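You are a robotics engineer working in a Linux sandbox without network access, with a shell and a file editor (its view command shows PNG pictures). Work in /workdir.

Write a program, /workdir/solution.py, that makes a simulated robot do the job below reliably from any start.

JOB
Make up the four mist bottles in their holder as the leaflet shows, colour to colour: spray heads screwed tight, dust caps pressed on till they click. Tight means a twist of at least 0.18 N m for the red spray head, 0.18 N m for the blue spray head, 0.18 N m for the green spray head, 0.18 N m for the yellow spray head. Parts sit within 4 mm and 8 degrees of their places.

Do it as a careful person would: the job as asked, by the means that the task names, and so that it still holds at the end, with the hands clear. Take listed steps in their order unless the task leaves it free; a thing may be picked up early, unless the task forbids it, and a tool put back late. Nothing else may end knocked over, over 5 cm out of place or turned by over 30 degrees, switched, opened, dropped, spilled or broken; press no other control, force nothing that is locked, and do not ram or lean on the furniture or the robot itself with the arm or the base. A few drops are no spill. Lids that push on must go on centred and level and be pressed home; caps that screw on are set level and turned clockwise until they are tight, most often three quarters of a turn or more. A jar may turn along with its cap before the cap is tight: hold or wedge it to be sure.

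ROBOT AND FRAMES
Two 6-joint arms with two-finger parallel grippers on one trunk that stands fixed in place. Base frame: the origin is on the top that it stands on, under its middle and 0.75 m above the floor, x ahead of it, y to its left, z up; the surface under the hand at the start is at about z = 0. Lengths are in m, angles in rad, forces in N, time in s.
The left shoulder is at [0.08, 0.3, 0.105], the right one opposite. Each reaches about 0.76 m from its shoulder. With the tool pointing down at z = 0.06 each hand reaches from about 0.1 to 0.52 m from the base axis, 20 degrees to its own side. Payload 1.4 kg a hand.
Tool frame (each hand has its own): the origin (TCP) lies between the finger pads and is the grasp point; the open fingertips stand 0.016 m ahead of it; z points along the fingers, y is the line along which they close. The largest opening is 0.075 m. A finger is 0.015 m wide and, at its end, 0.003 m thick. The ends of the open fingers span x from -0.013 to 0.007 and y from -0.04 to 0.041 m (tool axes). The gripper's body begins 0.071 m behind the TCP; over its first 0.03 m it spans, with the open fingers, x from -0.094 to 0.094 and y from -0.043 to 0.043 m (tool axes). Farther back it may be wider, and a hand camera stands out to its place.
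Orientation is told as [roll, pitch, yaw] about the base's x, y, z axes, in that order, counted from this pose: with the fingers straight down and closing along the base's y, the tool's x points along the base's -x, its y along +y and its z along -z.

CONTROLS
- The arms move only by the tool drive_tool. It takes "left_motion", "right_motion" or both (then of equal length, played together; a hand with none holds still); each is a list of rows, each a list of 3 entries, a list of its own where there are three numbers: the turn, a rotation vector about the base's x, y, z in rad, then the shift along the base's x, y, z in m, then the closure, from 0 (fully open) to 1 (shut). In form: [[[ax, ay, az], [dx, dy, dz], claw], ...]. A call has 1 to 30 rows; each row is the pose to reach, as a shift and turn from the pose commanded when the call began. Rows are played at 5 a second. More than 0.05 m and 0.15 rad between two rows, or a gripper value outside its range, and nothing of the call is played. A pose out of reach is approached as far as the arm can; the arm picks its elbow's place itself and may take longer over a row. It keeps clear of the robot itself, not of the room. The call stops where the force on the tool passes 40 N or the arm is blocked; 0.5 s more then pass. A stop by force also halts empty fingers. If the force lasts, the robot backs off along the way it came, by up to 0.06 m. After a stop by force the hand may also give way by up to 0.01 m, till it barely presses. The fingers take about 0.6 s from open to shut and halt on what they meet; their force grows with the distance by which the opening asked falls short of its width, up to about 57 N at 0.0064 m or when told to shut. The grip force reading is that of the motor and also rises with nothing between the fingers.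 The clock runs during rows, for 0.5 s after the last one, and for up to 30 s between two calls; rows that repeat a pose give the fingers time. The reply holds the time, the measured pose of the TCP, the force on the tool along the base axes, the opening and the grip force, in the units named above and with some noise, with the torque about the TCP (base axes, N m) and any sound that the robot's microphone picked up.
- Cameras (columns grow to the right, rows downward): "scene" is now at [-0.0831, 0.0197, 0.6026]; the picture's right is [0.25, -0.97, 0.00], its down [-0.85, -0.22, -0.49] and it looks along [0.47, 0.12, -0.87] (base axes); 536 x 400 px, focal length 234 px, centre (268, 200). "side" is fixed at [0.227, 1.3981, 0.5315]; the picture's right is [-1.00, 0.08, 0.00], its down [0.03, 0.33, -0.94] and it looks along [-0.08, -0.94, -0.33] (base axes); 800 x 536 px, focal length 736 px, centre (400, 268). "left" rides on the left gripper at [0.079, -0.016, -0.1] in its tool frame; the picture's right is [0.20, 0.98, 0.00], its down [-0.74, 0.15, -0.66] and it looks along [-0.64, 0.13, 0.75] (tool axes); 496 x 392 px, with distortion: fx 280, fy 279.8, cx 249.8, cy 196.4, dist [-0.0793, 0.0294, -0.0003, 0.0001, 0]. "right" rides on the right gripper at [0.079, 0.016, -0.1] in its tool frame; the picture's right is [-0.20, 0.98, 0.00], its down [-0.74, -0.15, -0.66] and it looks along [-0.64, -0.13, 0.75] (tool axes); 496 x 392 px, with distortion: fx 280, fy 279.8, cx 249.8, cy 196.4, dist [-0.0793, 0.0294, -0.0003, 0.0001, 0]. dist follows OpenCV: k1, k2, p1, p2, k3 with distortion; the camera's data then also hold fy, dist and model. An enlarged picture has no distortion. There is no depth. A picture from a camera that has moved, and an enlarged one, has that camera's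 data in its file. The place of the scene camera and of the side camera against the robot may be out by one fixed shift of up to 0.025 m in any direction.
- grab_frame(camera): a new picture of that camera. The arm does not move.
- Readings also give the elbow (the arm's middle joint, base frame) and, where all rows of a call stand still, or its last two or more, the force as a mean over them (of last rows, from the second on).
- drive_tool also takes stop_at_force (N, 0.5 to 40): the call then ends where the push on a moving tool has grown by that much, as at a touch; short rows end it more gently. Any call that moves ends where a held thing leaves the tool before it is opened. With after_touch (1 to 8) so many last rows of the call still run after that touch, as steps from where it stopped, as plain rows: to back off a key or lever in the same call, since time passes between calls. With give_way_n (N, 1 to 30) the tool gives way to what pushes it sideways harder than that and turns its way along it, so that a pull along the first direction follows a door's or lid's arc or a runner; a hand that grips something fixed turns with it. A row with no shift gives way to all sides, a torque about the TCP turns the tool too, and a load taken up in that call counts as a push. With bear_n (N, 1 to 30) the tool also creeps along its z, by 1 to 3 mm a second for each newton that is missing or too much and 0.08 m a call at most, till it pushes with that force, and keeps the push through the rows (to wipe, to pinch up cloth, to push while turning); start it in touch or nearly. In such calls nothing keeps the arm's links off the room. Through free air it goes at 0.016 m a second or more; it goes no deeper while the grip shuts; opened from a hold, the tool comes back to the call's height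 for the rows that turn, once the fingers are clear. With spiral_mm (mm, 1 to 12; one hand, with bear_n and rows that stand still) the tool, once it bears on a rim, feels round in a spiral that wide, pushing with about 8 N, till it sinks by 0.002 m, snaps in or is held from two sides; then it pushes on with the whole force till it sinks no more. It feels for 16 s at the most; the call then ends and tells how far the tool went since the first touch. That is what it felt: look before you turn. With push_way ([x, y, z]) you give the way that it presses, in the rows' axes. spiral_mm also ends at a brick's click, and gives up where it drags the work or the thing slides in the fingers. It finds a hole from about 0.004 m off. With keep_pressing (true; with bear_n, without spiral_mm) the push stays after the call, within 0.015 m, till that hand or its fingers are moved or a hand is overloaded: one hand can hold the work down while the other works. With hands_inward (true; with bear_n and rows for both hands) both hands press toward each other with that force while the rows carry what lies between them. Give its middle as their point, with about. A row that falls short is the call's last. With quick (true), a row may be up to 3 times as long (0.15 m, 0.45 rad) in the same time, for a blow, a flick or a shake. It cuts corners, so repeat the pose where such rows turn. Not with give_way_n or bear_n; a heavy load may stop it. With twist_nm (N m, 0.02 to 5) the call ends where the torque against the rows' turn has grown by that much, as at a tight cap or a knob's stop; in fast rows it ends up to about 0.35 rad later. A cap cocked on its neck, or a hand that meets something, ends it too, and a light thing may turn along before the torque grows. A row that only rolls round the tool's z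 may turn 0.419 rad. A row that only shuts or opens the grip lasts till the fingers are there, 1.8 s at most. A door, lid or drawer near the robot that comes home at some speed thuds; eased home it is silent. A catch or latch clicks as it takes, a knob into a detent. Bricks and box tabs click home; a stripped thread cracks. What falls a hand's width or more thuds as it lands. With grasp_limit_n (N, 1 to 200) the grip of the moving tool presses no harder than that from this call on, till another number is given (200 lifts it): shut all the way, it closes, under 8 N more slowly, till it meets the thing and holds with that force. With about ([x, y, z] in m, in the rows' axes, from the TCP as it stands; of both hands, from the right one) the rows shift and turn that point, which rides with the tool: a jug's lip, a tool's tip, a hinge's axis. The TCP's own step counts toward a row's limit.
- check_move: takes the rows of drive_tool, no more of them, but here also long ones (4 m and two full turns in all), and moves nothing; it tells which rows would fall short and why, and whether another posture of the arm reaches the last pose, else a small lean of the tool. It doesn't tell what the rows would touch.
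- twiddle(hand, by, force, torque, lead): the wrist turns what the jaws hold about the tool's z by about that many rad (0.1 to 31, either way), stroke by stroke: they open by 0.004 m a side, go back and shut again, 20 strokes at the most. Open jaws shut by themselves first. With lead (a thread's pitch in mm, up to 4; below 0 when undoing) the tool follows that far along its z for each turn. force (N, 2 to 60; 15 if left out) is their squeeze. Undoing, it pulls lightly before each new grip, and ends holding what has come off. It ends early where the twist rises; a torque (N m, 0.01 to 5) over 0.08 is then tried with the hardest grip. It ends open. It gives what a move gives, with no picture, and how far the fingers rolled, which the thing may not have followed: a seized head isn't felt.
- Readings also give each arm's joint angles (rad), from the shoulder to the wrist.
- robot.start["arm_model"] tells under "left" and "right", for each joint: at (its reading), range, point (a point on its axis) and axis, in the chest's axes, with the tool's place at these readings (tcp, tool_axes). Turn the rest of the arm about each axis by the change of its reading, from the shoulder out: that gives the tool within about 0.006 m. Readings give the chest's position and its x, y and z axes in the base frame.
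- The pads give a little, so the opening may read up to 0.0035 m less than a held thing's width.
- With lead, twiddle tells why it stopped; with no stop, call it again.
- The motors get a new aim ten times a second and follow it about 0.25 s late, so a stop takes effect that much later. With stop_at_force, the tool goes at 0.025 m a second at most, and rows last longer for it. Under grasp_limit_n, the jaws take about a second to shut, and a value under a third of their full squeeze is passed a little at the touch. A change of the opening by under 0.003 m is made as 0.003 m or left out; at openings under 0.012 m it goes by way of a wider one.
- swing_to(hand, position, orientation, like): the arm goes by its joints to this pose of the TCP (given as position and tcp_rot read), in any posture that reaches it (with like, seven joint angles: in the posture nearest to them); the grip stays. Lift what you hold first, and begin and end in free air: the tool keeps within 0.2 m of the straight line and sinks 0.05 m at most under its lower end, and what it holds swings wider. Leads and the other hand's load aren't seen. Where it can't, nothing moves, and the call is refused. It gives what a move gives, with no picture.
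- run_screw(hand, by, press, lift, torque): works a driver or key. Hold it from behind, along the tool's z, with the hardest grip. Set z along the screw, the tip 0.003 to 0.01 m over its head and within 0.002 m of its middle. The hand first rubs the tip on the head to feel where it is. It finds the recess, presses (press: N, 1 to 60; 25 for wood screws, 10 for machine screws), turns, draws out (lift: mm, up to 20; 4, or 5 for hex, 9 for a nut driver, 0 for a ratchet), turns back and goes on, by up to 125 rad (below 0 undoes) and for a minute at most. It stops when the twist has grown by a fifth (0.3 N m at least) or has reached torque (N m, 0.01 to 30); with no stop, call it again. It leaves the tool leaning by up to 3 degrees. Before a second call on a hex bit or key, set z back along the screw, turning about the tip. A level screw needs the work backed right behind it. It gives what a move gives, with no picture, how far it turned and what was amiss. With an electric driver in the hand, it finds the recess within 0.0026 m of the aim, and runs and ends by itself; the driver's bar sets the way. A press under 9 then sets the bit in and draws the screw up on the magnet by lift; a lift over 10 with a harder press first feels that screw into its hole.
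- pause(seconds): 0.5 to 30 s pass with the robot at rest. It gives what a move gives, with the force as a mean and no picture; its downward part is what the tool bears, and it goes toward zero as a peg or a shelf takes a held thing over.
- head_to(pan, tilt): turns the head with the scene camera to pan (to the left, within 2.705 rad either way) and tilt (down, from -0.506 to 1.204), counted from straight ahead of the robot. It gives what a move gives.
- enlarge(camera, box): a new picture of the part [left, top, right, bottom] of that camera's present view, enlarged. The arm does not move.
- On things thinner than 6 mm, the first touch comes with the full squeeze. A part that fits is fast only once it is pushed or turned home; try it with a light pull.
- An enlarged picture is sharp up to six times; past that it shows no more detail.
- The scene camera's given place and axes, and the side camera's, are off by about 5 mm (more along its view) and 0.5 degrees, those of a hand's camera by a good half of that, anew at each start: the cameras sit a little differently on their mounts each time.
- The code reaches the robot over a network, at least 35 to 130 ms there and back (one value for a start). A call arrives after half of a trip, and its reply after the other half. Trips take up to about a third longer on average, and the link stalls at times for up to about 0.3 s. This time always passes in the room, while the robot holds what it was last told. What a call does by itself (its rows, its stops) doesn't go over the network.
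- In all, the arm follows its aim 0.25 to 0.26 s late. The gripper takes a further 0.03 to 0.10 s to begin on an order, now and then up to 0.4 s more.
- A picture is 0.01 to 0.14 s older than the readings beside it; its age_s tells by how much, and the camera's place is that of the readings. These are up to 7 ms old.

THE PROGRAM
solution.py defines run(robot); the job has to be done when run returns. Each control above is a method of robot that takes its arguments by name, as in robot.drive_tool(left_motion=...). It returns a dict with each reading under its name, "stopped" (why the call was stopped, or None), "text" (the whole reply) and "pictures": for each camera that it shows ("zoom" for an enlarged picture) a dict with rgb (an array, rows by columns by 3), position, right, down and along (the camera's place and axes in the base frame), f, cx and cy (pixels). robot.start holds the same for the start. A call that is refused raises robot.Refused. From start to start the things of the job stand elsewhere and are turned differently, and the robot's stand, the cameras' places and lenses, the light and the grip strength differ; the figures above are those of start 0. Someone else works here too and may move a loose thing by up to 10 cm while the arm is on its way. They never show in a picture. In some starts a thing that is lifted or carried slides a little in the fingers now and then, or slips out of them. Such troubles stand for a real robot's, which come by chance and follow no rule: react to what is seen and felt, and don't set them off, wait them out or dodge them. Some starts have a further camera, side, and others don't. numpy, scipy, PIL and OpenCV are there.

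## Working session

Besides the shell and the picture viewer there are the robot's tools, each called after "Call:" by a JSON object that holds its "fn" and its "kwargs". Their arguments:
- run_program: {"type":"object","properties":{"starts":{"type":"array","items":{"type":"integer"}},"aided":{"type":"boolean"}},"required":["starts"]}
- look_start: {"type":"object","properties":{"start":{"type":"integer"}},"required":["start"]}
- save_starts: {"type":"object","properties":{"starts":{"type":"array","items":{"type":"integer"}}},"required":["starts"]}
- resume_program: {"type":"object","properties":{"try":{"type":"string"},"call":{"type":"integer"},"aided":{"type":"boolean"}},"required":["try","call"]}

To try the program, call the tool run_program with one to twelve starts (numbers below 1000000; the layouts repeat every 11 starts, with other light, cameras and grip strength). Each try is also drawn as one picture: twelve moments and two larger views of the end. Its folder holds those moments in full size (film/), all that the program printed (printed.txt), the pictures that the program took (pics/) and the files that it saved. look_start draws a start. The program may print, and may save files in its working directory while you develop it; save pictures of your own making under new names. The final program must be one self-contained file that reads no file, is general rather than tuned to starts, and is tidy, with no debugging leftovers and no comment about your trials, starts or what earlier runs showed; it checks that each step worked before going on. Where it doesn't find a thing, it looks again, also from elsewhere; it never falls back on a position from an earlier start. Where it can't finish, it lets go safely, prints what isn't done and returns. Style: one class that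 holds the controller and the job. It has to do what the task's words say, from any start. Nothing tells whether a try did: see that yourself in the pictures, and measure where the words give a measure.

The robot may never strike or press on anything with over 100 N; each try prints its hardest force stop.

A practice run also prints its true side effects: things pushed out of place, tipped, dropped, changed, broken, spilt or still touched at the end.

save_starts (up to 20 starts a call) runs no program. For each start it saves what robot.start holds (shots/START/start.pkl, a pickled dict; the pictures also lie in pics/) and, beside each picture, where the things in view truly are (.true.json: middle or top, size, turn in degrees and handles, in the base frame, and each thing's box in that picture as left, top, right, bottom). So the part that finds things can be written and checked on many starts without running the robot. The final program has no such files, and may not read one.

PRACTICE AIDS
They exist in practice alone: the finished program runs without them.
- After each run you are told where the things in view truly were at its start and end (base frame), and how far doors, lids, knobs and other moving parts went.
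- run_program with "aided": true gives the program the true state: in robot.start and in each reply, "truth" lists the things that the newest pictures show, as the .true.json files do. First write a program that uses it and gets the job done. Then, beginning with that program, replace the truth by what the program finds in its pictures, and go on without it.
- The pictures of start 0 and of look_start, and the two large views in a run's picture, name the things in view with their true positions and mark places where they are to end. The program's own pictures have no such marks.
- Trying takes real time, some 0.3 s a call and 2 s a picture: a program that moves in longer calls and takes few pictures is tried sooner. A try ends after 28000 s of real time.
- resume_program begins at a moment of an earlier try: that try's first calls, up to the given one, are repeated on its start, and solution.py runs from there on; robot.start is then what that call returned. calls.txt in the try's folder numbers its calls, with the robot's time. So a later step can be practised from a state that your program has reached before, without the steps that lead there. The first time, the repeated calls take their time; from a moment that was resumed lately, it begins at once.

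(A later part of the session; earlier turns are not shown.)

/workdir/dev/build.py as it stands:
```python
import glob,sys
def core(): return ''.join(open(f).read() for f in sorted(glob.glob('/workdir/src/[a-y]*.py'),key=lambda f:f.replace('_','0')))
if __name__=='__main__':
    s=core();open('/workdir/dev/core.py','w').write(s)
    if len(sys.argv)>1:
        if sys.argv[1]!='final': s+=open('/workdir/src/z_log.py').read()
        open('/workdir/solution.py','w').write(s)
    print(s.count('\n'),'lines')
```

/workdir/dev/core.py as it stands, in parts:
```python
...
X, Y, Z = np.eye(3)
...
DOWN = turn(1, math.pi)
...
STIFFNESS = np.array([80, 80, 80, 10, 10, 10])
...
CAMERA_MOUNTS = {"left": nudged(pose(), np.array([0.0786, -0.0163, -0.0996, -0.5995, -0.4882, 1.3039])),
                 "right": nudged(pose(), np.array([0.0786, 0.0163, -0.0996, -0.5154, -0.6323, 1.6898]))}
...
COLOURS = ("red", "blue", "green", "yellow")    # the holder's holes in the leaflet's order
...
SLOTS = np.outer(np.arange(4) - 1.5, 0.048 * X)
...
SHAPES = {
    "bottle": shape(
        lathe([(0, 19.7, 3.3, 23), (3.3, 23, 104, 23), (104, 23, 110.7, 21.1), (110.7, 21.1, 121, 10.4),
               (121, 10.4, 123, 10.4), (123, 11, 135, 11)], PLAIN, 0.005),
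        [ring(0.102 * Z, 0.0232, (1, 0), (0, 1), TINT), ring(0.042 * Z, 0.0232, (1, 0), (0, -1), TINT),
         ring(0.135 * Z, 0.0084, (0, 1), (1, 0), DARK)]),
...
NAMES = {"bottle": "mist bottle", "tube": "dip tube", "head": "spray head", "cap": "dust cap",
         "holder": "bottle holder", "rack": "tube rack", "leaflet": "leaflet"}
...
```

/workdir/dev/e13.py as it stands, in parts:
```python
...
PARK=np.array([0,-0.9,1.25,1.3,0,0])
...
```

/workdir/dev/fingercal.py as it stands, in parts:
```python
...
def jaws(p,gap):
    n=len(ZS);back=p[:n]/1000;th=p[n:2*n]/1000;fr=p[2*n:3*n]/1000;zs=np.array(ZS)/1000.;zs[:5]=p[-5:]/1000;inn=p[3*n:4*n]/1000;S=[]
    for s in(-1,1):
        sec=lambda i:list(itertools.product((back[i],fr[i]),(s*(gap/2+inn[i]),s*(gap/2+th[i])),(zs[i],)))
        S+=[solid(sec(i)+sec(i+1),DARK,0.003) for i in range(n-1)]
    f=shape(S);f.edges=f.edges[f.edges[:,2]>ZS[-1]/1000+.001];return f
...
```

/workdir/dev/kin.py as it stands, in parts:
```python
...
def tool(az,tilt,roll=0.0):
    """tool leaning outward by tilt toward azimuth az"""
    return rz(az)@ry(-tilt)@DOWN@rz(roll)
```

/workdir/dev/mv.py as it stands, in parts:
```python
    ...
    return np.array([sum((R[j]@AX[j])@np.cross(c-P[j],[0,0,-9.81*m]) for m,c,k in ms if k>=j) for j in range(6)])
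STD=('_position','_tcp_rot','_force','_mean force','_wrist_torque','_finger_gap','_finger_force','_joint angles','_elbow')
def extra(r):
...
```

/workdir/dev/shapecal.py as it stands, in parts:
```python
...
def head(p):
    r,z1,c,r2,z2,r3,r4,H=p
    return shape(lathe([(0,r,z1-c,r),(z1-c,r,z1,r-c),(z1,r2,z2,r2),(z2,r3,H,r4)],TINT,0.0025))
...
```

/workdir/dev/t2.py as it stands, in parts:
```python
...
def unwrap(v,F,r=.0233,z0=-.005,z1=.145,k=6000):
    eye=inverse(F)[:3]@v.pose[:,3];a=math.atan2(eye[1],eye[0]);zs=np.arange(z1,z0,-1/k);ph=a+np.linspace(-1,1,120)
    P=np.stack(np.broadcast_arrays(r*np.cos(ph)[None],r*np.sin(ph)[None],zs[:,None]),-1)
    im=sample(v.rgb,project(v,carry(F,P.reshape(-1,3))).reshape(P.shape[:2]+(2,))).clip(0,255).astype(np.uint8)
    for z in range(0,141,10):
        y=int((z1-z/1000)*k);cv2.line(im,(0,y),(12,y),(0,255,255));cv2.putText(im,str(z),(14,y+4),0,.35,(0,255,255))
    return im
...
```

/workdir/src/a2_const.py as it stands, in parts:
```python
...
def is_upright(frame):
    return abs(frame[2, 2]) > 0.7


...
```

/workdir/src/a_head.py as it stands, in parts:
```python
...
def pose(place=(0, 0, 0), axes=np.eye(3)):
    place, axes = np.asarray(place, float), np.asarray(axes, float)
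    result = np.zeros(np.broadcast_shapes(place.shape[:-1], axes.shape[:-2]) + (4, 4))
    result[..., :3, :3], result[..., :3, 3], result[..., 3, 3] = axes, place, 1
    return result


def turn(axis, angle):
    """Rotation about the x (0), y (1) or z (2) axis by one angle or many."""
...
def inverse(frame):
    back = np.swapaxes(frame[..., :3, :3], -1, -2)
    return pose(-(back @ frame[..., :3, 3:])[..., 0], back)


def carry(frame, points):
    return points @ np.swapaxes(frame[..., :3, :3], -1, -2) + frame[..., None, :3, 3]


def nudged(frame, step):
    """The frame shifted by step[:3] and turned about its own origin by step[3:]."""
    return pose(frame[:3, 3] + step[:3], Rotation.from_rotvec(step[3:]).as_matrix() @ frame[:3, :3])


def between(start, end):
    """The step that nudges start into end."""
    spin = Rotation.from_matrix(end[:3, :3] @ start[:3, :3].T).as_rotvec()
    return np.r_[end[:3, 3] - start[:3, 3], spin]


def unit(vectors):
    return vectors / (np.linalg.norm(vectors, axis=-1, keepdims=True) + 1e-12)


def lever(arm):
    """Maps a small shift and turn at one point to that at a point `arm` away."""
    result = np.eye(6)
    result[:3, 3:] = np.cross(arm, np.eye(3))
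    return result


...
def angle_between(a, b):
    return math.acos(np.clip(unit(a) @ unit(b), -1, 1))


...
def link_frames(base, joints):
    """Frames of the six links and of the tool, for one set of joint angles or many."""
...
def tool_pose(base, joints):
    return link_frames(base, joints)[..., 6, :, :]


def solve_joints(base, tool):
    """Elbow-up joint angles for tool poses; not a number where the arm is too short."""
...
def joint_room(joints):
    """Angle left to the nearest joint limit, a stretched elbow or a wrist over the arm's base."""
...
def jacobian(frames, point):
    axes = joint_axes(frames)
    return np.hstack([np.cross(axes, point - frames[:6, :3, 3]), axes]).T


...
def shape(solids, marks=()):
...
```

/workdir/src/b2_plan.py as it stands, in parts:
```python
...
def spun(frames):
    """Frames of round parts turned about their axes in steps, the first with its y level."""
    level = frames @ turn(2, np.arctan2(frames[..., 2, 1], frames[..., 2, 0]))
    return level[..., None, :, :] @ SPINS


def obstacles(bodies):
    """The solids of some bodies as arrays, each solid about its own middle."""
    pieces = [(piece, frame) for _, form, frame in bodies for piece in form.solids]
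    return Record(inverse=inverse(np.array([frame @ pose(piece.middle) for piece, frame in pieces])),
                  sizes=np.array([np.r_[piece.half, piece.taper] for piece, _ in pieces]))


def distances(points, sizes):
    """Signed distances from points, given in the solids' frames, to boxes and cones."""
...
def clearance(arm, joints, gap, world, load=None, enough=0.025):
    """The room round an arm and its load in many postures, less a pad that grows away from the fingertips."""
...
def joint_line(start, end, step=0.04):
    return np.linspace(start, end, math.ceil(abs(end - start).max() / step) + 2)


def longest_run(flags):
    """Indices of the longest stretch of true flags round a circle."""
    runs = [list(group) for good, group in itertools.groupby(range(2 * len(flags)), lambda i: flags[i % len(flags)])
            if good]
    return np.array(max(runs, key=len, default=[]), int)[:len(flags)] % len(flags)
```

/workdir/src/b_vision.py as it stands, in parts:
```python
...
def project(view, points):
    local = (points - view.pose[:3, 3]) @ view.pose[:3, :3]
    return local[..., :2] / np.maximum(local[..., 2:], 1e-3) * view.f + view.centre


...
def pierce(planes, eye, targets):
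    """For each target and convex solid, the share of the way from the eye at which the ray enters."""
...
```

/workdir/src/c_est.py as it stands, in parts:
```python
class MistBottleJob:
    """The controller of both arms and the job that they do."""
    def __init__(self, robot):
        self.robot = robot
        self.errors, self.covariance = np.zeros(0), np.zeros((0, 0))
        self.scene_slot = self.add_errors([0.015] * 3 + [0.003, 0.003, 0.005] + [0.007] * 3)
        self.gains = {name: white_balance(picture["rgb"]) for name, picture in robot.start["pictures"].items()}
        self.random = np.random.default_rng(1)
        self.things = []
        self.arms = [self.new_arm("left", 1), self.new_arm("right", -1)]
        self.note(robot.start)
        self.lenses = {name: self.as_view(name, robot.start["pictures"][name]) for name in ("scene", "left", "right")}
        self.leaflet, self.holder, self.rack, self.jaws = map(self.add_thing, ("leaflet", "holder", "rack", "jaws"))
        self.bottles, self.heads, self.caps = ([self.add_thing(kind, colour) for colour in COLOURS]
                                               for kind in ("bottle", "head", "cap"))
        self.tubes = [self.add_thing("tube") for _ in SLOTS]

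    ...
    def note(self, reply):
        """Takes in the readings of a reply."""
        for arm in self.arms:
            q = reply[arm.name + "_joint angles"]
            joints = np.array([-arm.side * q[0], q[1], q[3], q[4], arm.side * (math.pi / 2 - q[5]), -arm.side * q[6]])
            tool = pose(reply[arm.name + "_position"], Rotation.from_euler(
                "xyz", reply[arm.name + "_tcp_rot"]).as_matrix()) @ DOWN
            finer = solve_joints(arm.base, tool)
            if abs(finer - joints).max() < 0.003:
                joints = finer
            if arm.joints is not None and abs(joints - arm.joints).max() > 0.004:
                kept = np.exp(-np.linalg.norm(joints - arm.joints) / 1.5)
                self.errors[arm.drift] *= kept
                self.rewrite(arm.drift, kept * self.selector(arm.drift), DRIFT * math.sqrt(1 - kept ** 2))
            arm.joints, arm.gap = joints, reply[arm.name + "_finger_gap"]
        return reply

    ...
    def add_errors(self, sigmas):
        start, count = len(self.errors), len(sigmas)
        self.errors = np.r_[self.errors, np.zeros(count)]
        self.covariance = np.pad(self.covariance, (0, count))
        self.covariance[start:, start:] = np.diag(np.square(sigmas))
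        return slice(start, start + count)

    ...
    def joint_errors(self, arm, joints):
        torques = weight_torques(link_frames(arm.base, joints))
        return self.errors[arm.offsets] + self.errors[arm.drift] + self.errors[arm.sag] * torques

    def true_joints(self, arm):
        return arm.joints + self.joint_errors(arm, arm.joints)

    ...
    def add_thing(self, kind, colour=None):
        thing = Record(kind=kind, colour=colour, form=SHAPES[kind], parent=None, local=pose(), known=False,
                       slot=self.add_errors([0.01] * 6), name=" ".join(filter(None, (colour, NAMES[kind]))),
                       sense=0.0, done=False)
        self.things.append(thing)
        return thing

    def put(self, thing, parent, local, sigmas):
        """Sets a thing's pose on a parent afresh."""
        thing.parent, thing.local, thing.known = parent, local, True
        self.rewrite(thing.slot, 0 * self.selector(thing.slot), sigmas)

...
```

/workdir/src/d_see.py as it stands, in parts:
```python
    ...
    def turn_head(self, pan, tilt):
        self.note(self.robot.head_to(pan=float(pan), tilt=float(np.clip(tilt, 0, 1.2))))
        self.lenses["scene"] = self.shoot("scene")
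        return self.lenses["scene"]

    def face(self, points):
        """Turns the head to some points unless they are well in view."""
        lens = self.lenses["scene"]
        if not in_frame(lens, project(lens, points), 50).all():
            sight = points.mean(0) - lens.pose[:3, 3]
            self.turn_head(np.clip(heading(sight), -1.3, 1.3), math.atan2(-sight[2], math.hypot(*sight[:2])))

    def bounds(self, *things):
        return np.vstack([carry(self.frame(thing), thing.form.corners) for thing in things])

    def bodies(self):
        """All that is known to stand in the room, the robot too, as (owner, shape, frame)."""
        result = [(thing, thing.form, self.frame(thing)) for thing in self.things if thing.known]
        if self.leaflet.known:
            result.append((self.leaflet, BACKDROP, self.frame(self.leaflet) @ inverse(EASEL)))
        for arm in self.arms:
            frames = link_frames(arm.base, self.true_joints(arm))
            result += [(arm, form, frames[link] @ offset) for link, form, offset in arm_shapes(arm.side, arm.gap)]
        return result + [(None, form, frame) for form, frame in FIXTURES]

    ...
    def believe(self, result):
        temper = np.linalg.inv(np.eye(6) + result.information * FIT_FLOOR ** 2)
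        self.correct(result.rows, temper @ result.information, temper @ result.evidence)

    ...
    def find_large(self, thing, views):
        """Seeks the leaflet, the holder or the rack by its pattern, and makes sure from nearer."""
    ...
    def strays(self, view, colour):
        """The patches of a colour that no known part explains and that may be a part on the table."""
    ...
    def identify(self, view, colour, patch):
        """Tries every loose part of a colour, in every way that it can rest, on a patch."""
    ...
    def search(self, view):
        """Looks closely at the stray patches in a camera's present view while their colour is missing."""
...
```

```bash
cd /workdir/src; python - <<'E'
s=open('c_est.py').read()
s=s.replace('''        thing = Record(kind=kind, colour=colour, form=SHAPES[kind], parent=None, local=pose(), known=False,
                       slot=self.add_errors([0.01] * 6), name=" ".join(filter(None, (colour, NAMES[kind]))),
                       sense=0.0, done=False)''','''        thing = Record(slot=self.add_errors([0.01] * 6), kind=kind, colour=colour, form=SHAPES[kind],
                       name=" ".join(filter(None, (colour, NAMES[kind]))),
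                       known=False, parent=None, local=pose(), sense=0.0, done=False, tries=0)''')
s=s.replace('''        self.random = np.random.default_rng(1)
''','''        self.random = np.random.default_rng(1)
        self.snaps = 0
''')
s=s.replace('''        """Takes in the readings of a reply."""
''','''        """Takes in the readings of a reply."""
        self.snaps += any(line.startswith("heard") and ("snap" in line or "click" in line)
                          for line in reply.get("text", "").splitlines())
''')
open('c_est.py','w').write(s)
s=open('d_see.py').read()
s=s.replace('''    def bodies(self):
        """All that is known to stand in the room, the robot too, as (owner, shape, frame)."""''','''    def bodies(self, parked=False):
        """All that is known to stand in the room, the robot too, as (owner, shape, frame)."""''')
s=s.replace('''            frames = link_frames(arm.base, self.true_joints(arm))
            result +=''','''            frames = link_frames(arm.base, PARK if parked else self.true_joints(arm))
            result +=''')
open('d_see.py','w').write(s)
E
cat > e_plan.py <<'E'
    # ------------------------------------------------------------ planning

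    def world(self, arm, ignored=None, parked=True):
        """What an arm has to keep clear of, with the other arm parked or where it is."""
        skipped = [each for each in (arm, arm.held, ignored) if each]
        return obstacles([body for body in self.bodies(parked) if body[0] not in skipped]
                         + [(None, OUT_OF_BOUNDS, pose())])

    def room(self, arm, joints):
        return joint_room(joints - self.errors[arm.offsets])

    def rate(self, arm, tools, way, world):
        """Merits, from 0 (impossible) to 1, of tool poses that are reached along the tool and from above."""
        flat = tools.reshape(-1, 4, 4)
        merits = np.where((abs(flat[:, 2, 1]) < 0.45) & (flat[:, 2, 2] < 0.7), 1.0, 0.0)
        joints = np.zeros((5, len(flat), 6))
        for stage, (back, lift) in zip(joints, ((0, 0), (1, 0), (0, 1), (0.5, 0), (0, 0.5))):
            alive = merits > 0
            stage[alive] = solve_joints(arm.base, pose(lift * way.lift * Z) @ flat[alive] @ pose(-back * way.back * Z))
            merits[alive] = np.minimum(merits[alive], (self.room(arm, stage[alive]) - 0.04) / 0.12)
        for stage, spare in zip(joints, (0.001, 0.004, 0.004, 0.001, 0.001)):
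            alive = np.flatnonzero(merits > 0)
            for some in np.array_split(alive, len(alive) // 400 + 1) if len(alive) else ():
                room = clearance(arm, stage[some], way.opening, world, enough=0.007 + spare)
                merits[some] = np.minimum(merits[some], (room - spare) / 0.007)
        alive = merits > 0
        merits[alive] *= 1 - 0.04 * abs(joints[0, alive, 4:]).sum(1)
        return merits.clip(0).reshape(tools.shape[:-2])

    def grip_merits(self, thing, frames, way, ignored=None):
        """Merits by frame, arm, spin and grip."""
        tools = spun(np.array(frames))[:, :, None] @ way.grips
        return np.stack([self.rate(arm, tools, way, self.world(arm, ignored)) for arm in self.arms], axis=1)

    def free_rests(self, thing, arms):
        """Batches of rest poses on clear table, the handiest for these arms first."""
        spots = np.array(list(itertools.product(np.arange(0.1, 0.55, 0.045), np.arange(-0.63, 0.64, 0.045), [0.03])))
        world = obstacles([body for body in self.bodies(parked=True) if body[0] is not thing])
        room = distances(carry(world.inverse, spots), world.sizes[:, None]).min(0)
        awkward = sum(abs(np.linalg.norm((spots - arm.base)[:, :2], axis=1) - 0.3) for arm in arms)
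        awkward += self.random.uniform(0, 0.06, len(spots)) - room.clip(0, 0.1)
        spots = spots[np.argsort(awkward)][room[np.argsort(awkward)] > thing.form.radius + 0.025]
        rests = [SPINS[:1] @ rest if is_upright(rest) else SPINS[::3] @ rest
                 for rest in RESTS[thing.kind][:2 if thing.kind == "bottle" else 1]]
        for first in range(0, min(len(spots), 24), 3):
            yield (pose(spots[first:first + 3] * (1, 1, 0))[:, None] @ np.vstack(rests)).reshape(-1, 4, 4)

    def plan_relay(self, thing, first, last):
        """A rest on the table between a first and a last grip, whose merits are given by arm and grip."""
        best = Record(merit=0, frame=None, merits=None)
        arms = [self.arms[merits.max(1).argmax()] for merits in (first, last)]
        for tried, rests in enumerate(self.free_rests(thing, arms)):
            merits = self.grip_merits(thing, rests, STYLES[thing.kind], thing).max(2)
            down, up = (np.minimum(merits, ends).max((1, 2)) for ends in (first, last))
            index = np.argmax(np.minimum(down, up) + 0.1 * (down + up))
            if min(down[index], up[index]) > best.merit:
                best = Record(merit=min(down[index], up[index]), frame=rests[index], merits=merits[index])
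            if best.merit > min(first.max(), last.max(), 0.6) * (0.9 - 0.1 * tried):
                break
        return best

    def plan_pick(self, thing, goal):
        """The arm, the grip's number and the tool's pose on the thing, for the goal or for a relay."""
        way, frame = STYLES[thing.kind], self.frame(thing)
        here, there = self.grip_merits(thing, [frame, goal], way, thing)
        onward = there.max(1)
        direct = np.minimum(here.max(1), onward).max()
        if direct < 0.15 and min(here.max(), onward.max()) > direct + 0.05:
            relay = self.plan_relay(thing, here.max(1), onward)
            onward = relay.merits if relay.merit > direct + 0.05 else onward
        both = np.minimum(here, onward[:, None])
        if both.max() <= 0:
            raise RuntimeError(f"no grip takes the {thing.name} to its place")
        score = np.sqrt(both) + 0.2 * (here + onward[:, None]) - way.dislike
        score += self.random.uniform(0, min(0.12 * thing.tries, 0.4), score.shape)
        arm, spin, grip = np.unravel_index(np.where(both > 0, score, -1).argmax(), score.shape)
        return self.arms[arm], grip, inverse(frame) @ spun(frame)[spin] @ way.grips[grip]

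    def plan_place(self, arm, goal):
        """The best turn about its axis in which the held thing can be put at a goal, and its merit."""
        frames = spun(goal)
        merits = self.rate(arm, frames @ inverse(arm.held.local), STYLES[arm.held.kind], self.world(arm))
        steady = merits + 0.1 * (np.roll(merits, 1) + np.roll(merits, -1)) * (merits > 0)
        index = np.argmax(steady * self.random.uniform(1 - min(0.15 * arm.held.tries, 0.5), 1, len(merits)))
        return inverse(goal) @ frames[index], merits[index]

    def plan_strokes(self, head):
        """The arm, the grip and the clockwise run of angles in which a head can be turned farthest."""
        way, plans = STYLES["screw"], []
        frames = [pose(self.frame(head.parent)[:3, 3] + height * Z) for height in (HEAD_HOME, head.local[2, 3])]
        for arm, merits in zip(self.arms, self.grip_merits(head, frames, way, head).min(0)):
            for grip, column, dislike in zip(way.grips, merits.T, way.dislike):
                run = longest_run(column > 0.1)[:23]
                if len(run) > 2:
                    angles = np.unwrap(run * math.tau / len(SPINS))[::-1]
                    plans.append((math.log(len(run) - 1) - 6 * dislike, arm, grip, angles))
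        if not plans:
            raise RuntimeError(f"no hand can turn the {head.name}")
        return max(plans, key=lambda plan: plan[0] + self.random.uniform(0, 0.1 * head.tries))[1:]

    def viewpoint(self, arm, target, ranges, owner=None, used=(), along=None, margin=0.02):
        """A posture, unlike the used ones, in which the hand's camera sees a point, best from along an axis."""
        cameras = (pose(target) @ SPINS[::2, None, None, None] @ turn(1, np.array([0.15, 0.5, 0.85, 1.2]))[:, None, None]
                   @ DOWN @ SPINS[::3, None] @ pose(-np.outer(ranges, Z)) @ turn(0, -0.2)).reshape(-1, 4, 4)
        joints = solve_joints(arm.base, cameras @ inverse(CAMERA_MOUNTS[arm.name]))
        eyes, joints = (each[self.room(arm, joints) > 0.15] for each in (cameras[:, :3, 3], joints))
        planes = np.concatenate([form.planes @ inverse(frame) for other, form, frame in self.bodies()
                                 if other is None or other not in (arm, arm.held, owner)])
        score = self.random.uniform(0, 0.2, len(joints)) - 0.15 * np.linalg.norm(joints - arm.joints, axis=1)
        if len(used):
            score += 0.6 * np.linalg.norm(joints[:, None] - used, axis=2).min(1).clip(0, 2.2)
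        if along is not None:
            score += 2 * abs(unit(eyes - target) @ along)
        world = self.world(arm, parked=False)
        for some in np.array_split(np.argsort(-score), len(score) // 60 + 1) if len(score) else ():
            good = (pierce(planes, target, eyes[some]).min(1) > 1) & (
                clearance(arm, joints[some], arm.gap, world, arm.held, margin) >= margin)
            if good.any():
                return joints[some[good.argmax()]]
        return None

    def route(self, arm, goal):
        """Postures between which straight joint moves are clear, from a roadmap that is checked as it is used."""
        world, ends = self.world(arm, parked=False), np.array([self.true_joints(arm), goal])
        at_ends = clearance(arm, ends, arm.gap, world, arm.held) - 0.001
        least_room = min(0.04, self.room(arm, ends).min() - 0.005)

        def free(joints, margin):
            needed = (at_ends + 0.04 * abs(joints[:, None] - ends).max(2)).min(1).clip(None, margin)
            return (self.room(arm, joints) > least_room) & (clearance(arm, joints, arm.gap, world, arm.held) >= needed)

        if free(joint_line(*ends, 0.025), 0.025).all():
            return [goal]
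        line = np.linspace(*ends, 5)
        raised = np.vstack([line + rise * np.array(way) for rise in (0.12, 0.3, 0.6)
                            for way in ((0, -1, 0, 0, 0, 0), (0, -1, 0, 0.8, 0, 0), (0, -1, 0.8, 0, 0, 0))])
        for margin, count in ((0.025, 60), (0.015, 200), (0.006, 300)):
            around = np.vstack([line, raised, [PARK] * 8])[self.random.integers(len(raised) + 13, size=count)]
            nodes = np.vstack([raised, PARK, around + self.random.normal(0, 0.3, (count, 6))])
            nodes = np.vstack([ends, nodes[free(nodes, margin)]])
            costs = np.linalg.norm((nodes[:, None] - nodes) * (1.5, 1.5, 1.2, 1, 1, 0.7), axis=2) + 0.3
            checked = set()
            for _ in range(count):
                before = dijkstra(costs, indices=1, return_predecessors=True)[1]
                if before[0] < 0:
                    break
                path = [0]
                while path[-1] != 1:
                    path.append(before[path[-1]])
                for a, b in zip(path, path[1:]):
                    if (a, b) not in checked and not free(joint_line(nodes[a], nodes[b], 0.025), margin).all():
                        costs[a, b] = costs[b, a] = 0
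                        break
                    checked.add((a, b))
                else:
                    return nodes[path[1:]]
        raise RuntimeError(f"the {arm.name} arm finds no clear way")

E
cat > f_move.py <<'E'
    # ------------------------------------------------------------ moving

    def follow(self, arm, postures, pace=1.0, touching=False, **stops):
        """Drives through true postures and gives the reason if that was stopped.

        In free air the rows count from where the arm is, in touch from where it was last sent.
        """
        postures = np.array(postures)
        if np.isnan(postures).any():
            raise RuntimeError(f"the {arm.name} arm does not reach")
        aims = postures - self.joint_errors(arm, postures - self.joint_errors(arm, postures))
        aims = np.vstack([arm.aim if touching else arm.joints, aims])
        aims = np.vstack([joint_line(a, b, 0.02) for a, b in zip(aims, aims[1:])])
        change = np.diff(tool_pose(arm.base, aims), axis=0)
        effort = np.max([np.linalg.norm(change[:, :3, 3], axis=1) / 0.04, abs(np.diff(aims, axis=0)).max(1) / 0.14,
                         np.linalg.norm(change[:, :3, :3], axis=(1, 2)) / math.sqrt(2) / 0.125], axis=0)
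        effort = np.r_[0, np.cumsum(effort + 1e-9)] / pace
        marks = np.r_[np.linspace(0, effort[-1], math.ceil(effort[-1]) + 1), effort[-1]]
        aims = np.array([np.interp(marks, effort, column) for column in aims.T]).T
        for first in range(0, len(aims) - 1, 28):
            start, *poses = tool_pose(arm.base, aims[first:first + 29])
            rows = [[step[3:].tolist(), step[:3].tolist(), arm.claw] for step in (between(start, end) for end in poses)]
            reply = self.note(self.robot.drive_tool(**{arm.name + "_motion": rows}, **stops))
            arm.aim = arm.joints if reply["stopped"] else aims[-1]
            if reply["stopped"]:
                return reply["stopped"]
        return None

    def move(self, arm, postures, pace=1.0, touching=False):
        stopped = self.follow(arm, postures, pace, touching)
        if stopped:
            raise RuntimeError(stopped)

    def travel(self, arm, goal):
        """Goes round everything to a posture."""
        if np.isnan(goal).any():
            raise RuntimeError(f"the {arm.name} arm does not reach")
        for posture in self.route(arm, goal):
            self.move(arm, [posture])
            if np.linalg.norm(between(self.frame(arm), tool_pose(arm.base, posture))[:3]) > 0.03:
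                raise RuntimeError(f"the {arm.name} arm fell short")

    def slide(self, arm, goal, pace=0.5, touching=False):
        """Takes the tool to a pose in a straight line."""
        start = self.frame(arm)
        step = between(start, goal)
        count = math.ceil(max(np.linalg.norm(step[:3]) / 0.012, np.linalg.norm(step[3:]) / 0.1, 1))
        poses = np.array([nudged(start, step * (index + 1) / count) for index in range(count)])
        self.move(arm, solve_joints(arm.base, poses), pace, touching)

    def settle(self, arm, goal, within=0.0007, point=np.zeros(3), rounds=4):
        """Slides to a pose and works off what the soft joints leave at a point of the tool."""
        for _ in range(rounds):
            frame = self.frame(arm)
            miss = lever(frame[:3, :3] @ point) @ between(frame, goal)
            if np.linalg.norm(miss[:3]) < within and np.linalg.norm(miss[3:]) < 0.02:
                break
            self.slide(arm, goal, 0.4)

    def pushing(self, arm, tools, force):
        """Postures to aim for so that the soft arm presses down at these poses."""
        joints = solve_joints(arm.base, tools)
        return np.array([posture - force * jacobian(frames, frames[6, :3, 3])[2] / STIFFNESS
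                         for posture, frames in zip(joints, link_frames(arm.base, joints))])

    def set_jaws(self, arm, gap, force=20):
        if gap == 0 or abs(arm.gap - gap) > 0.002:
            arm.claw = float(np.clip(1 - gap / 0.075, 0, 1))
            self.note(self.robot.drive_tool(**{arm.name + "_motion": [[[0, 0, 0], [0, 0, 0], arm.claw]]},
                                            grasp_limit_n=force))

    def park(self, arm, swing=0.0):
        posture = PARK + np.r_[swing * arm.side, np.zeros(5)]
        if abs(self.true_joints(arm) - posture).max() > 0.15:
            self.travel(arm, posture)

    def other(self, arm):
        return self.arms[arm is self.arms[0]]

    def reach(self, arm, tool):
        """Takes a hand to a pose, with the other one out of the way."""
        self.park(self.other(arm))
        self.travel(arm, solve_joints(arm.base, tool))

E
cat > g_job.py <<'E'
    # ------------------------------------------------------------ getting to know the table

    def axis_point(self, thing, height):
        return carry(self.frame(thing), height * Z[None])

    def look(self, camera, wanted, points=None, margin=0.03):
        """Looks at some points and tells whether all the wanted things were seen."""
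        if camera == "scene":
            self.face(points)
        seen = self.see(self.shoot(camera, points, margin), wanted)
        return all(thing in seen for thing in wanted)

    def look_from_elsewhere(self, arm, wanted, points, used=(), along=None, margin=0.04):
        posture = self.viewpoint(arm, points.mean(0), (0.2, 0.26), wanted[0], used, along)
        if posture is None:
            return False
        self.travel(arm, posture)
        return self.look(arm.name, wanted, points, margin)

    def nearest_arm(self, point):
        return min(self.arms, key=lambda arm: np.linalg.norm(point - arm.base))

    def survey(self):
        """Finds the leaflet, the holder, the rack and the loose parts with the scene camera."""
        for swing in (0.0, 0.7, -0.6):
            for arm in self.arms:
                self.move(arm, [PARK + np.r_[swing * arm.side, np.zeros(5)]] * bool(swing) or [arm.aim])
            views = [self.turn_head(pan, 0.95) for pan in (0.7, -0.7, 0.0)]
            for thing in (self.holder, self.leaflet, self.rack):
                if not thing.known:
                    self.find_large(thing, views)
            for pan in (0.0, -0.7, 0.7):
                if any(map(self.missing, COLOURS)):
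                    self.search(self.turn_head(pan, 0.95))
            if all(thing.known for thing in self.things if thing.kind not in ("tube", "jaws")):
                break
        for thing in (self.holder, self.rack):
            if not thing.known:
                raise RuntimeError(f"the {thing.name} was not found")
        for tube, slot in zip(self.tubes, SLOTS):
            self.put(tube, self.rack, pose(slot + 0.011 * Z), [0.0012, 0.0012, 0.0004, 0.01, 0.01, 0.001])

    def calibrate(self, arm):
        """Learns the errors of an arm and its camera from views of what the scene camera found."""
        things = [thing for thing in self.things if thing.known and thing.kind in ("head", "cap", "holder", "bottle")]
        places = np.array([self.bounds(thing).mean(0) for thing in things])
        crowd = (np.linalg.norm(places[:, None] - places, axis=2) < 0.2).sum(1).astype(float)
        crowd -= 25 * (np.linalg.norm(places - arm.base, axis=1) - 0.35).clip(0)
        used, good = [], 0
        self.put(self.jaws, arm, pose(), [1e-4] * 6)
        self.jaws.known = False
        for _ in range(8):
            index = crowd.argmax()
            crowd -= 2 * (np.linalg.norm(places - places[index], axis=1) < 0.1)
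            posture = self.viewpoint(arm, places[index], (0.28, 0.36), things[index], used, margin=0.025 + 0.02 / (1 + good))
            if posture is not None:
                used.append(posture)
                self.travel(arm, posture)
                view = self.shoot(arm.name)
                result = self.measure(view, self.jaws)
                if result and result.quality > 0.7 and result.surprise < 25:
                    self.believe(result)
                good += len(self.see(view)) >= 2
                self.search(view)
            if good == 4:
                break
        self.park(arm)

    def get_ready(self):
        for arm in self.arms:
            self.move(arm, [arm.joints - (0, 0.8, 0, 0, 0, 0), PARK])
        self.survey()
        for arm in self.arms:
            self.move(arm, [PARK])
        for arm in self.arms:
            self.calibrate(arm)

E
cat > y_run.py <<'E'


def run(robot):
    MistBottleJob(robot).run()
E
cat > z_log.py <<'E'


# ================================================================ DEV LOGGING
import os, time, pickle, traceback, json
np.set_printoptions(precision=1, suppress=True, linewidth=200)
_L = Record(f=open('log.txt', 'w'), depth=0, n=0, t=0.0, fits=[], truth=None, robot=None)
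os.makedirs('ov', exist_ok=True); os.makedirs('ck', exist_ok=True)
def say(*a): print(f'[{getattr(_L.robot, "_n", 0)} {_L.t:.0f}s]', ' ' * _L.depth, *a, file=_L.f, flush=True)
def _short(a):
    if isinstance(a, Record): return getattr(a, 'name', '?')
    if isinstance(a, (list, tuple)) and a and isinstance(a[0], Record): return '[' + ','.join(map(_short, a)) + ']'
    if isinstance(a, np.ndarray): return str(a[:3, 3] * 1e3) if a.shape == (4, 4) else str(np.round(a, 2).tolist()) if a.size <= 6 else '.'
    if isinstance(a, float): return f'{a:.4g}'
    return str(a)[:60] if isinstance(a, (str, int, bool, type(None))) else '.'
def _wrap(name, after=None):
    if not hasattr(MistBottleJob, name): return
    f = getattr(MistBottleJob, name)
    def g(self, *a, **k):
        say(name, *map(_short, a)); _L.depth += 1; t0 = time.process_time()
        try: r = f(self, *a, **k)
        except Exception as e:
            say('!!', name, repr(e)[:200]); raise
        finally: _L.depth -= 1
        if after: after(self, r, time.process_time() - t0, *a)
        return r
    setattr(MistBottleJob, name, g)
_LEN = {'bottle': .135, 'tube': .132, 'head': .044, 'cap': .030, 'holder': .039}
def _err(job, thing, truth):
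    best = None
    for t in truth or ():
        if t['name'] == thing.name and thing.kind in _LEN:
            F = job.frame(thing); T = turn(2, math.radians(t['yaw'])) @ turn(0, math.radians(t['tilt']))
            d = (F[:3, 3] + F[:3, 2] * _LEN[thing.kind] / 2 - t['centre']) * 1e3; k = 0 if thing.kind == 'holder' else 2
            if best is None or np.linalg.norm(d) < best[0]: best = np.linalg.norm(d), f' E{d} {math.degrees(angle_between(F[:3, k], T[:3, k])):.0f}d'
    return best[1] if best else ''
def _tag(t): return (t.colour or ' ')[0].strip() + t.kind[:2]
_note = MistBottleJob.note
def note(self, reply):
    _L.t = reply['time_s']; _L.robot = self.robot
    for l in reply.get('text', '').split('\n'):
        if l.startswith(('heard', 'stopped')) or 'reach' in l or 'short' in l: say('  >>', l[:170])
    self_ = _note(self, reply); _L.last = reply
    return self_
MistBottleJob.note = note
_measure = MistBottleJob.measure
def measure(self, view, thing, extra=0):
    r = _measure(self, view, thing, extra)
    if r: _L.fits.append((thing, r, project(view, carry(r.frame, r.edges[:, :3])), np.any(extra)))
    return r
MistBottleJob.measure = measure
def _flush():
    v = getattr(_L, 'view', None)
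    if v is None: return
    im = np.clip(v.rgb, 0, 255).astype(np.uint8).copy()
    for thing, r, px, x in _L.fits[-40:]:
        for p, g in zip(px, r.good): cv2.circle(im, (int(p[0] * 4), int(p[1] * 4)), 3, (0, 255, 0) if g > .5 else (255, 0, 255), -1, cv2.LINE_AA, 2)
        p = px.mean(0); cv2.putText(im, f'{_tag(thing)}{r.quality:.2f}', (int(p[0]) + 8, int(p[1]) + 10 * int(x)), 0, .38, (0, 255, 255), 1)
    cv2.putText(im, f'{v.id} {v.name}', (4, 14), 0, .5, (255, 0, 0), 1)
    cv2.imwrite(f'ov/{v.id:04d}.jpg', im[..., ::-1]); _L.fits = []; _L.view = None
_shoot = MistBottleJob.shoot
def shoot(self, *a, **k):
    _flush(); v = _shoot(self, *a, **k); v.id = getattr(self.robot, '_n', 0); _L.view = v
    return v
MistBottleJob.shoot = shoot
def state(job): return {k: v for k, v in job.__dict__.items() if k != 'robot'}
def dump(job, name, **more):
    for v in job.lenses.values(): v.layers = {}
    st = state(job); st['lenses'] = {k: Record(**dict(v.__dict__, rgb=v.rgb.shape)) for k, v in job.lenses.items()}
    forms = [t.form for t in job.things]
    for t in job.things: t.form = None
    pickle.dump(dict(st, **more), open(f'ck/{name}.pkl', 'wb'))
    for t, f in zip(job.things, forms): t.form = f
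def restore(robot, path):
    job = MistBottleJob.__new__(MistBottleJob); job.__dict__.update(pickle.load(open(path, 'rb'))); job.robot = robot
    for t in job.things: t.form = SHAPES[t.kind]
    for v in job.lenses.values(): v.rgb = np.zeros(v.rgb, np.float32)
    return job
_see = MistBottleJob.see
def see(self, view, wanted=(), *a, **k):
    n = len(_L.fits); t0 = time.process_time()
    dump(self, 'last', view=Record(**dict(view.__dict__, layers={}, rgb=view.rgb.astype(np.float16))))
    seen = _see(self, view, wanted, *a, **k); out = []
    for thing, r, _, x in _L.fits[n:]:
        out.append(f'{"" if thing in seen else "~"}{_tag(thing)}{"+" * int(x)}:{r.quality:.2f}/{r.surprise:.0f}')
    miss = [t for t in wanted if t not in seen]
    if miss: os.rename('ck/last.pkl', f'ck/miss{view.id}.pkl')
    say(f'see#{view.id}', view.name, f'f{view.f:.0f} {time.process_time() - t0:.1f}s', *out, '|', *[_tag(t) + _err(self, t, _L.truth) for t in wanted], 'MISS' * bool(miss))
    return seen
MistBottleJob.see = see
def report(job):
    truth = None
    if _L.truth is not None:
        truth = _L.all
    for t in job.things:
        if t.kind != 'jaws': say('  *', t.name, (f'{job.frame(t)[:3, 3] * 1e3} sense {t.sense:.1f} on {_short(t.parent)}' + _err(job, t, truth)) if t.known else 'UNKNOWN')
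    for a in job.arms: say('  *', a.name, 'off', job.errors[a.offsets] * 1e3, 'sag', job.errors[a.sag] * 1e3, 'mount', job.errors[a.mount] * 1e3)
    say('  * scene', job.errors[job.scene_slot] * 1e3)
def _adopted(self, r, dt, view, thing, frame, result):
    _L.fits.append((thing, result, project(view, carry(result.frame, result.edges[:, :3])), 0))
    say('  adopted', f'#{view.id} q{result.quality:.2f}', _short(self.frame(thing)), _err(self, thing, _L.truth))
def _settled(self, r, dt, arm, goal, *a):
    d = between(self.frame(arm), goal); say('  left', d[:3] * 1e3, np.degrees(d[3:]), 'F', _L.last[arm.name + '_force'])
def _jaws(self, r, dt, arm, *a): say('  gap', arm.gap, _L.last[arm.name + '_finger_force'])
def _result(self, r, dt, *a): say('  ->', *(map(_short, r) if isinstance(r, tuple) else [_short(r)]), f'cpu {dt:.1f}')
_wrap('adopt', _adopted); _wrap('settle', _settled); _wrap('set_jaws', _jaws)
_wrap('route', lambda s, r, dt, *a: say('  ->', len(r), f'legs cpu {dt:.1f}'))
_wrap('plan_relay', lambda s, r, dt, *a: say('  ->', f'{r.merit:.2f}', _short(r.frame), f'cpu {dt:.1f}'))
_wrap('plan_strokes', lambda s, r, dt, *a: say('  ->', r[0].name, f'lean {math.degrees(math.acos(-r[1][2, 2])):.0f} arc {len(r[2]) * 10 - 10} cpu {dt:.1f}'))
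for _n in 'plan_pick plan_place doubt stroke'.split(): _wrap(_n, _result)
for _n in ('survey calibrate find_large flip pick_up put_down find recover screw press bring look_from_elsewhere park '
           'turn_head line_up finish let_go find_tube find_holder inspect').split(): _wrap(_n)
class _Robot:
    def __init__(s, r): s.r = r
    def __getattr__(s, k):
        v = getattr(s.r, k)
        if k != 'enlarge': return v
        def f(**kw):
            r = v(**kw); _L.truth = r.get('truth'); _L.all = getattr(_L, 'all', []); names = {t['name'] for t in _L.truth or ()}
            _L.all = [t for t in _L.all if t['name'] not in names] + list(_L.truth or ())
            return r
        return f
DEV = json.load(open('/workdir/dev/opts.json'))
def run(robot):
    robot = _Robot(robot); t0 = time.time()
    try:
        if 'pictures' in robot.start and 'left' in (robot.start['pictures'] or {}): job = MistBottleJob(robot)
        else: job = restore(robot, DEV['resume']); job.note(robot.start) if 'time_s' in robot.start else None
        exec(DEV.get('do', 'job.run()'), globals(), {'job': job})
    except Exception:
        say(traceback.format_exc()); print(traceback.format_exc()[-600:])
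    _flush(); report(job); dump(job, 'end'); say('real', time.time() - t0, 'cpu', time.process_time())
E
cd ../dev; echo '{"do":"job.get_ready()"}' > opts.json; python build.py dev; python -c "import core"
```

```text
1549 lines
```

```bash
cd /workdir/dev; cat > fake.py <<'E'
"""kinematic fake robot that replays start pictures (crop+resize for zoom)"""
from tools import *
class Fake:
    Refused=ValueError
    def __init__(s,st):
        s.start=st;s.st={k:v for k,v in st.items() if k!='pictures'};s._n=0;s.st['stopped']=None;s.st['text']='';s.rows=0
    def head_to(s,pan,tilt): s._n+=1;return dict(s.st)
    def enlarge(s,camera,box):
        s._n+=1;p=s.start['pictures'][camera];H,W=p['rgb'].shape[:2];l,t,r,b=box;k=W/(r-l)
        return {'pictures':{'zoom':dict(p,rgb=cv2.resize(p['rgb'][t:b,l:r],(W,H),interpolation=cv2.INTER_CUBIC),f=p['f']*k,cx=(p['cx']-l)*k,cy=(p['cy']-t)*k)}}
    def drive_tool(s,**kw):
        s._n+=1
        for h,side in(('left',1),('right',-1)):
            if h+'_motion' in kw:
                T=pose(s.st[h+'_position'],Rotation.from_euler('xyz',s.st[h+'_tcp_rot']).as_matrix())@DOWN;P=T
                for a,d,c in kw[h+'_motion']:
                    N=nudged(T,np.r_[d,a]);e=between(P,N);assert np.linalg.norm(e[:3])<.05 and np.linalg.norm(e[3:])<.15,e;P=N;s.rows+=1
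                q=solve_joints(np.array([.06,.3*side,.105]),P)
                s.st[h+'_position']=P[:3,3].tolist();s.st[h+'_tcp_rot']=Rotation.from_matrix((P@DOWN)[:3,:3]).as_euler('xyz').tolist()
                s.st[h+'_joint angles']=[-side*q[0],q[1],0,q[2],q[3],math.pi/2-side*q[4],-side*q[5]];s.st[h+'_finger_gap']=.075*(1-c);s.st['time_s']+=.5+.2*len(kw[h+'_motion'])
        return dict(s.st)
E
mkdir -p /tmp/w; cd /tmp/w; time PYTHONPATH=/workdir/dev:/workdir python -c "
from fake import *
import solution
solution.run(Fake(start(4)))"; cut -c1-200 log.txt | head -70
```

```text
Traceback (most recent call last):
  File "<string>", line 2, in <module>
    from fake import *
  File "/workdir/dev/fake.py", line 2, in <module>
    from tools import *
  File "/workdir/dev/tools.py", line 1, in <module>
    import pickle, numpy as np, cv2, math, json, glob, time
ModuleNotFoundError: No module named 'cv2'

real	0m0.232s
user	0m0.226s
sys	0m0.012s
cut: log.txt: No such file or directory
```

```bash
cd /tmp/w; export PYTHONPATH=$PYTHONPATH:/workdir/dev:/workdir; time python -c "
from fake import *
import solution
solution.run(Fake(start(4)))"; cut -c1-200 log.txt | head -70
```

```text
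[2 9s]  survey
[4 11s]   turn_head 0.7 0.95
[6 11s]   turn_head -0.7 0.95
[8 11s]   turn_head 0 0.95
[10 11s]   find_large bottle holder [scene,scene,scene]
[11 11s]    adopt scene bottle holder [266.7  56.5   0. ] ?
[11 11s]      adopted #11 q0.86 [267.6  55.9  -0. ] 
[11 11s]   find_large leaflet [scene,scene,scene]
[11 11s]    turn_head 0.1394 0.6153
[14 11s]    adopt scene leaflet [516.9  99.6   0. ] ?
[14 11s]      adopted #14 q0.71 [510.2 100.2   0.1] 
[14 11s]   find_large tube rack [scene,scene,scene]
[15 11s]    adopt scene tube rack [ 345.1 -305.     0. ] ?
[15 11s]      adopted #15 q0.70 [ 343.9 -295.3    0.3] 
[15 11s]   turn_head 0 0.95
[18 11s]   adopt scene red spray head [ 362.6 -154.4   18.9] ?
[18 11s]     adopted #18 q0.64 [ 363.5 -154.1   18.9] 
[19 11s]   adopt scene red dust cap [ 248.  -158.    11.7] ?
[19 11s]     adopted #19 q0.82 [ 243.9 -162.5   11.7] 
[19 11s]   flip red dust cap
[21 11s]   adopt scene blue dust cap [  32.6 -149.6   11.7] ?
[21 11s]     adopted #21 q0.63 [  26.8 -151.1   11.7] 
[24 11s]   adopt scene green spray head [151.8  48.2  18.9] ?
[24 11s]     adopted #24 q0.66 [152.9  46.6  18.9] 
[25 11s]   adopt scene yellow dust cap [ 87.3 -31.2  11.7] ?
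[25 11s]     adopted #25 q0.66 [ 84.4 -28.5  11.7] 
[27 11s]   turn_head -0.7 0.95
[34 11s]   turn_head 0.7 0.95
[43 15s]   turn_head 0.7 0.95
[45 15s]   turn_head -0.7 0.95
[47 15s]   turn_head 0 0.95
[49 15s]   turn_head 0 0.95
[57 15s]   turn_head -0.7 0.95
[65 15s]   turn_head 0.7 0.95
[75 20s]   turn_head 0.7 0.95
[77 20s]   turn_head -0.7 0.95
[79 20s]   turn_head 0 0.95
[81 20s]   turn_head 0 0.95
[88 20s]   turn_head -0.7 0.95
[95 20s]   turn_head 0.7 0.95
[104 24s]  calibrate left
[104 24s]   route left [-0.84, -0.19, 2.13, 1.08, 0.69, -0.73]
[104 24s]     -> 1 legs cpu 0.0
[106 29s]   see#106 left f280 0.6s ~ghe:0.00/0 ~bca:0.00/0 ~yca:0.01/0 ~ho:0.15/4 | 
[106 29s]   route left [-1.35, -0.0, 1.83, 1.34, -0.54, 1.43]
[106 29s]     -> 1 legs cpu 0.0
[108 35s]   see#108 left f280 0.4s ~rhe:0.00/0 ~ghe:0.13/4 ~rca:0.00/0 ~yca:0.23/2 ~ho:0.04/4 ~ra:0.02/0 | 
[108 35s]   route left [-1.01, 0.07, 1.76, 1.36, 0.46, 0.89]
[108 35s]     -> 1 legs cpu 0.0
[110 37s]   see#110 left f280 0.5s ~ghe:0.00/0 ~rca:0.01/0 ~bca:0.07/0 ~yca:0.01/0 ~ho:0.01/9 | 
[111 37s]   route left [-1.36, -0.0, 1.83, 1.32, -0.46, -0.4]
[111 37s]     -> 1 legs cpu 0.0
[113 40s]   see#113 left f280 0.6s ~rhe:0.46/4 ~ghe:0.00/0 ~yca:0.02/0 ~ho:0.09/1 ~ra:0.39/5 tu:0.58/3 ~tu:0.35/6 ~le:0.12/0 | 
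[114 40s]   route left [-1.15, 0.03, 1.73, 1.27, 0.35, -1.67]
[114 40s]     -> 2 legs cpu 0.1
[117 45s]   see#117 left f280 0.3s ~rhe:0.26/1 ~ghe:0.00/0 ~rca:0.03/0 ~bca:0.00/0 ~yca:0.02/0 ~ho:0.17/0 | 
[117 45s]   route left [-0.9, 0.19, 1.75, 1.16, 1.02, -1.42]
[117 45s]     -> 1 legs cpu 0.0
[119 46s]   see#119 left f280 0.2s ~bca:0.00/0 ~yca:0.10/0 ~ho:0.41/2 | 
[119 46s]   route left [-0.87, -0.04, 2.2, 0.27, 0.56, -1.8]
[119 46s]     -> 1 legs cpu 0.0
[121 49s]   see#121 left f280 1.1s ~rhe:0.29/4 ~ghe:0.01/0 ~rca:0.00/0 ~bca:0.01/0 ~yca:0.00/0 ~ho:0.12/1 ~ra:0.17/1 ~tu:0.43/19 ~tu:0.15/1 ~tu:0.12/0 ~tu:0.13/1 | 
[121 49s]   route left [-0.36, -0.01, 1.84, 1.26, 0.53, -1.78]
[121 49s]     -> 1 legs cpu 0.0
[123 51s]   see#123 left f280 0.3s ~ghe:0.00/0 ~yca:0.00/0 ~ho:0.05/2 | 
[123 51s]   park left
[123 51s]    route left [0.0, -0.9, 2.0, -0.2, 0.0, 0.0]
[123 51s]      -> 1 legs cpu 0.0
[124 57s]  calibrate right
[124 57s]   route right [0.98, -0.09, 1.91, 1.31, -0.49, 0.32]
real	4m33.391s
user	7m35.042s
sys	0m4.897s
```

```bash
cd /tmp/w; export PYTHONPATH=$PYTHONPATH:/workdir/dev:/workdir; env | grep -i thread; cat > p.py <<'E'
from fake import *
import solution as S, cProfile, pstats
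r=Fake(start(4));job=S.MistBottleJob(r);S._L.robot=r
def go():
    v=job.turn_head(0,0.9)
    for t in (job.holder,job.leaflet,job.rack): job.find_large(t,[v])
    for c in COLOURS:
        for p,spots in list(job.strays(v,c))[:1]:
            close=job.shoot('scene',spots,.085)
            for patch,_ in list(job.strays(close,c))[:1]: job.identify(close,c,patch)
cProfile.run('go()','/tmp/p.out');pstats.Stats('/tmp/p.out').sort_stats('cumtime').print_stats(22)
E
OPENBLAS_NUM_THREADS=1 python p.py | cut -c1-130 | tail -28
```

```text
   Ordered by: cumulative time
   List reduced from 418 to 22 due to restriction <22>

   ncalls  tottime  percall  cumtime  percall filename:lineno(function)
        1    0.000    0.000   19.947   19.947 {built-in method builtins.exec}
        1    0.000    0.000   19.946   19.946 <string>:1(<module>)
        1    0.001    0.001   19.946   19.946 /tmp/w/p.py:4(go)
      170    0.099    0.001   18.927    0.111 /workdir/solution.py:507(fit)
        4    0.003    0.001   18.079    4.520 /workdir/solution.py:1059(identify)
      168    0.145    0.001   16.216    0.097 /workdir/solution.py:481(rough_fit)
     1826    1.605    0.001   15.027    0.008 /workdir/solution.py:438(best_shift)
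    45233    7.685    0.000    7.685    0.000 {method 'reduce' of 'numpy.ufunc' objects}
    14357    0.022    0.000    6.812    0.000 {method 'sum' of 'numpy.ndarray' objects}
     5762    4.614    0.001    4.614    0.001 {built-in method numpy._core._multiarray_umath.c_einsum}
     12/8    0.000    0.000    1.548    0.194 /workdir/solution.py:1436(g)
        3    0.001    0.000    1.521    0.507 /workdir/solution.py:1018(find_large)
      506    0.102    0.000    1.127    0.002 /workdir/solution.py:404(outline)
       18    0.000    0.000    1.029    0.057 /workdir/solution.py:1464(measure)
       18    0.001    0.000    1.028    0.057 /workdir/solution.py:952(measure)
     3170    0.162    0.000    0.957    0.000 /workdir/solution.py:425(trace)
     1176    0.327    0.000    0.866    0.001 /workdir/solution.py:460(find_edges)
     1562    0.352    0.000    0.803    0.001 /workdir/solution.py:395(pierce)
```

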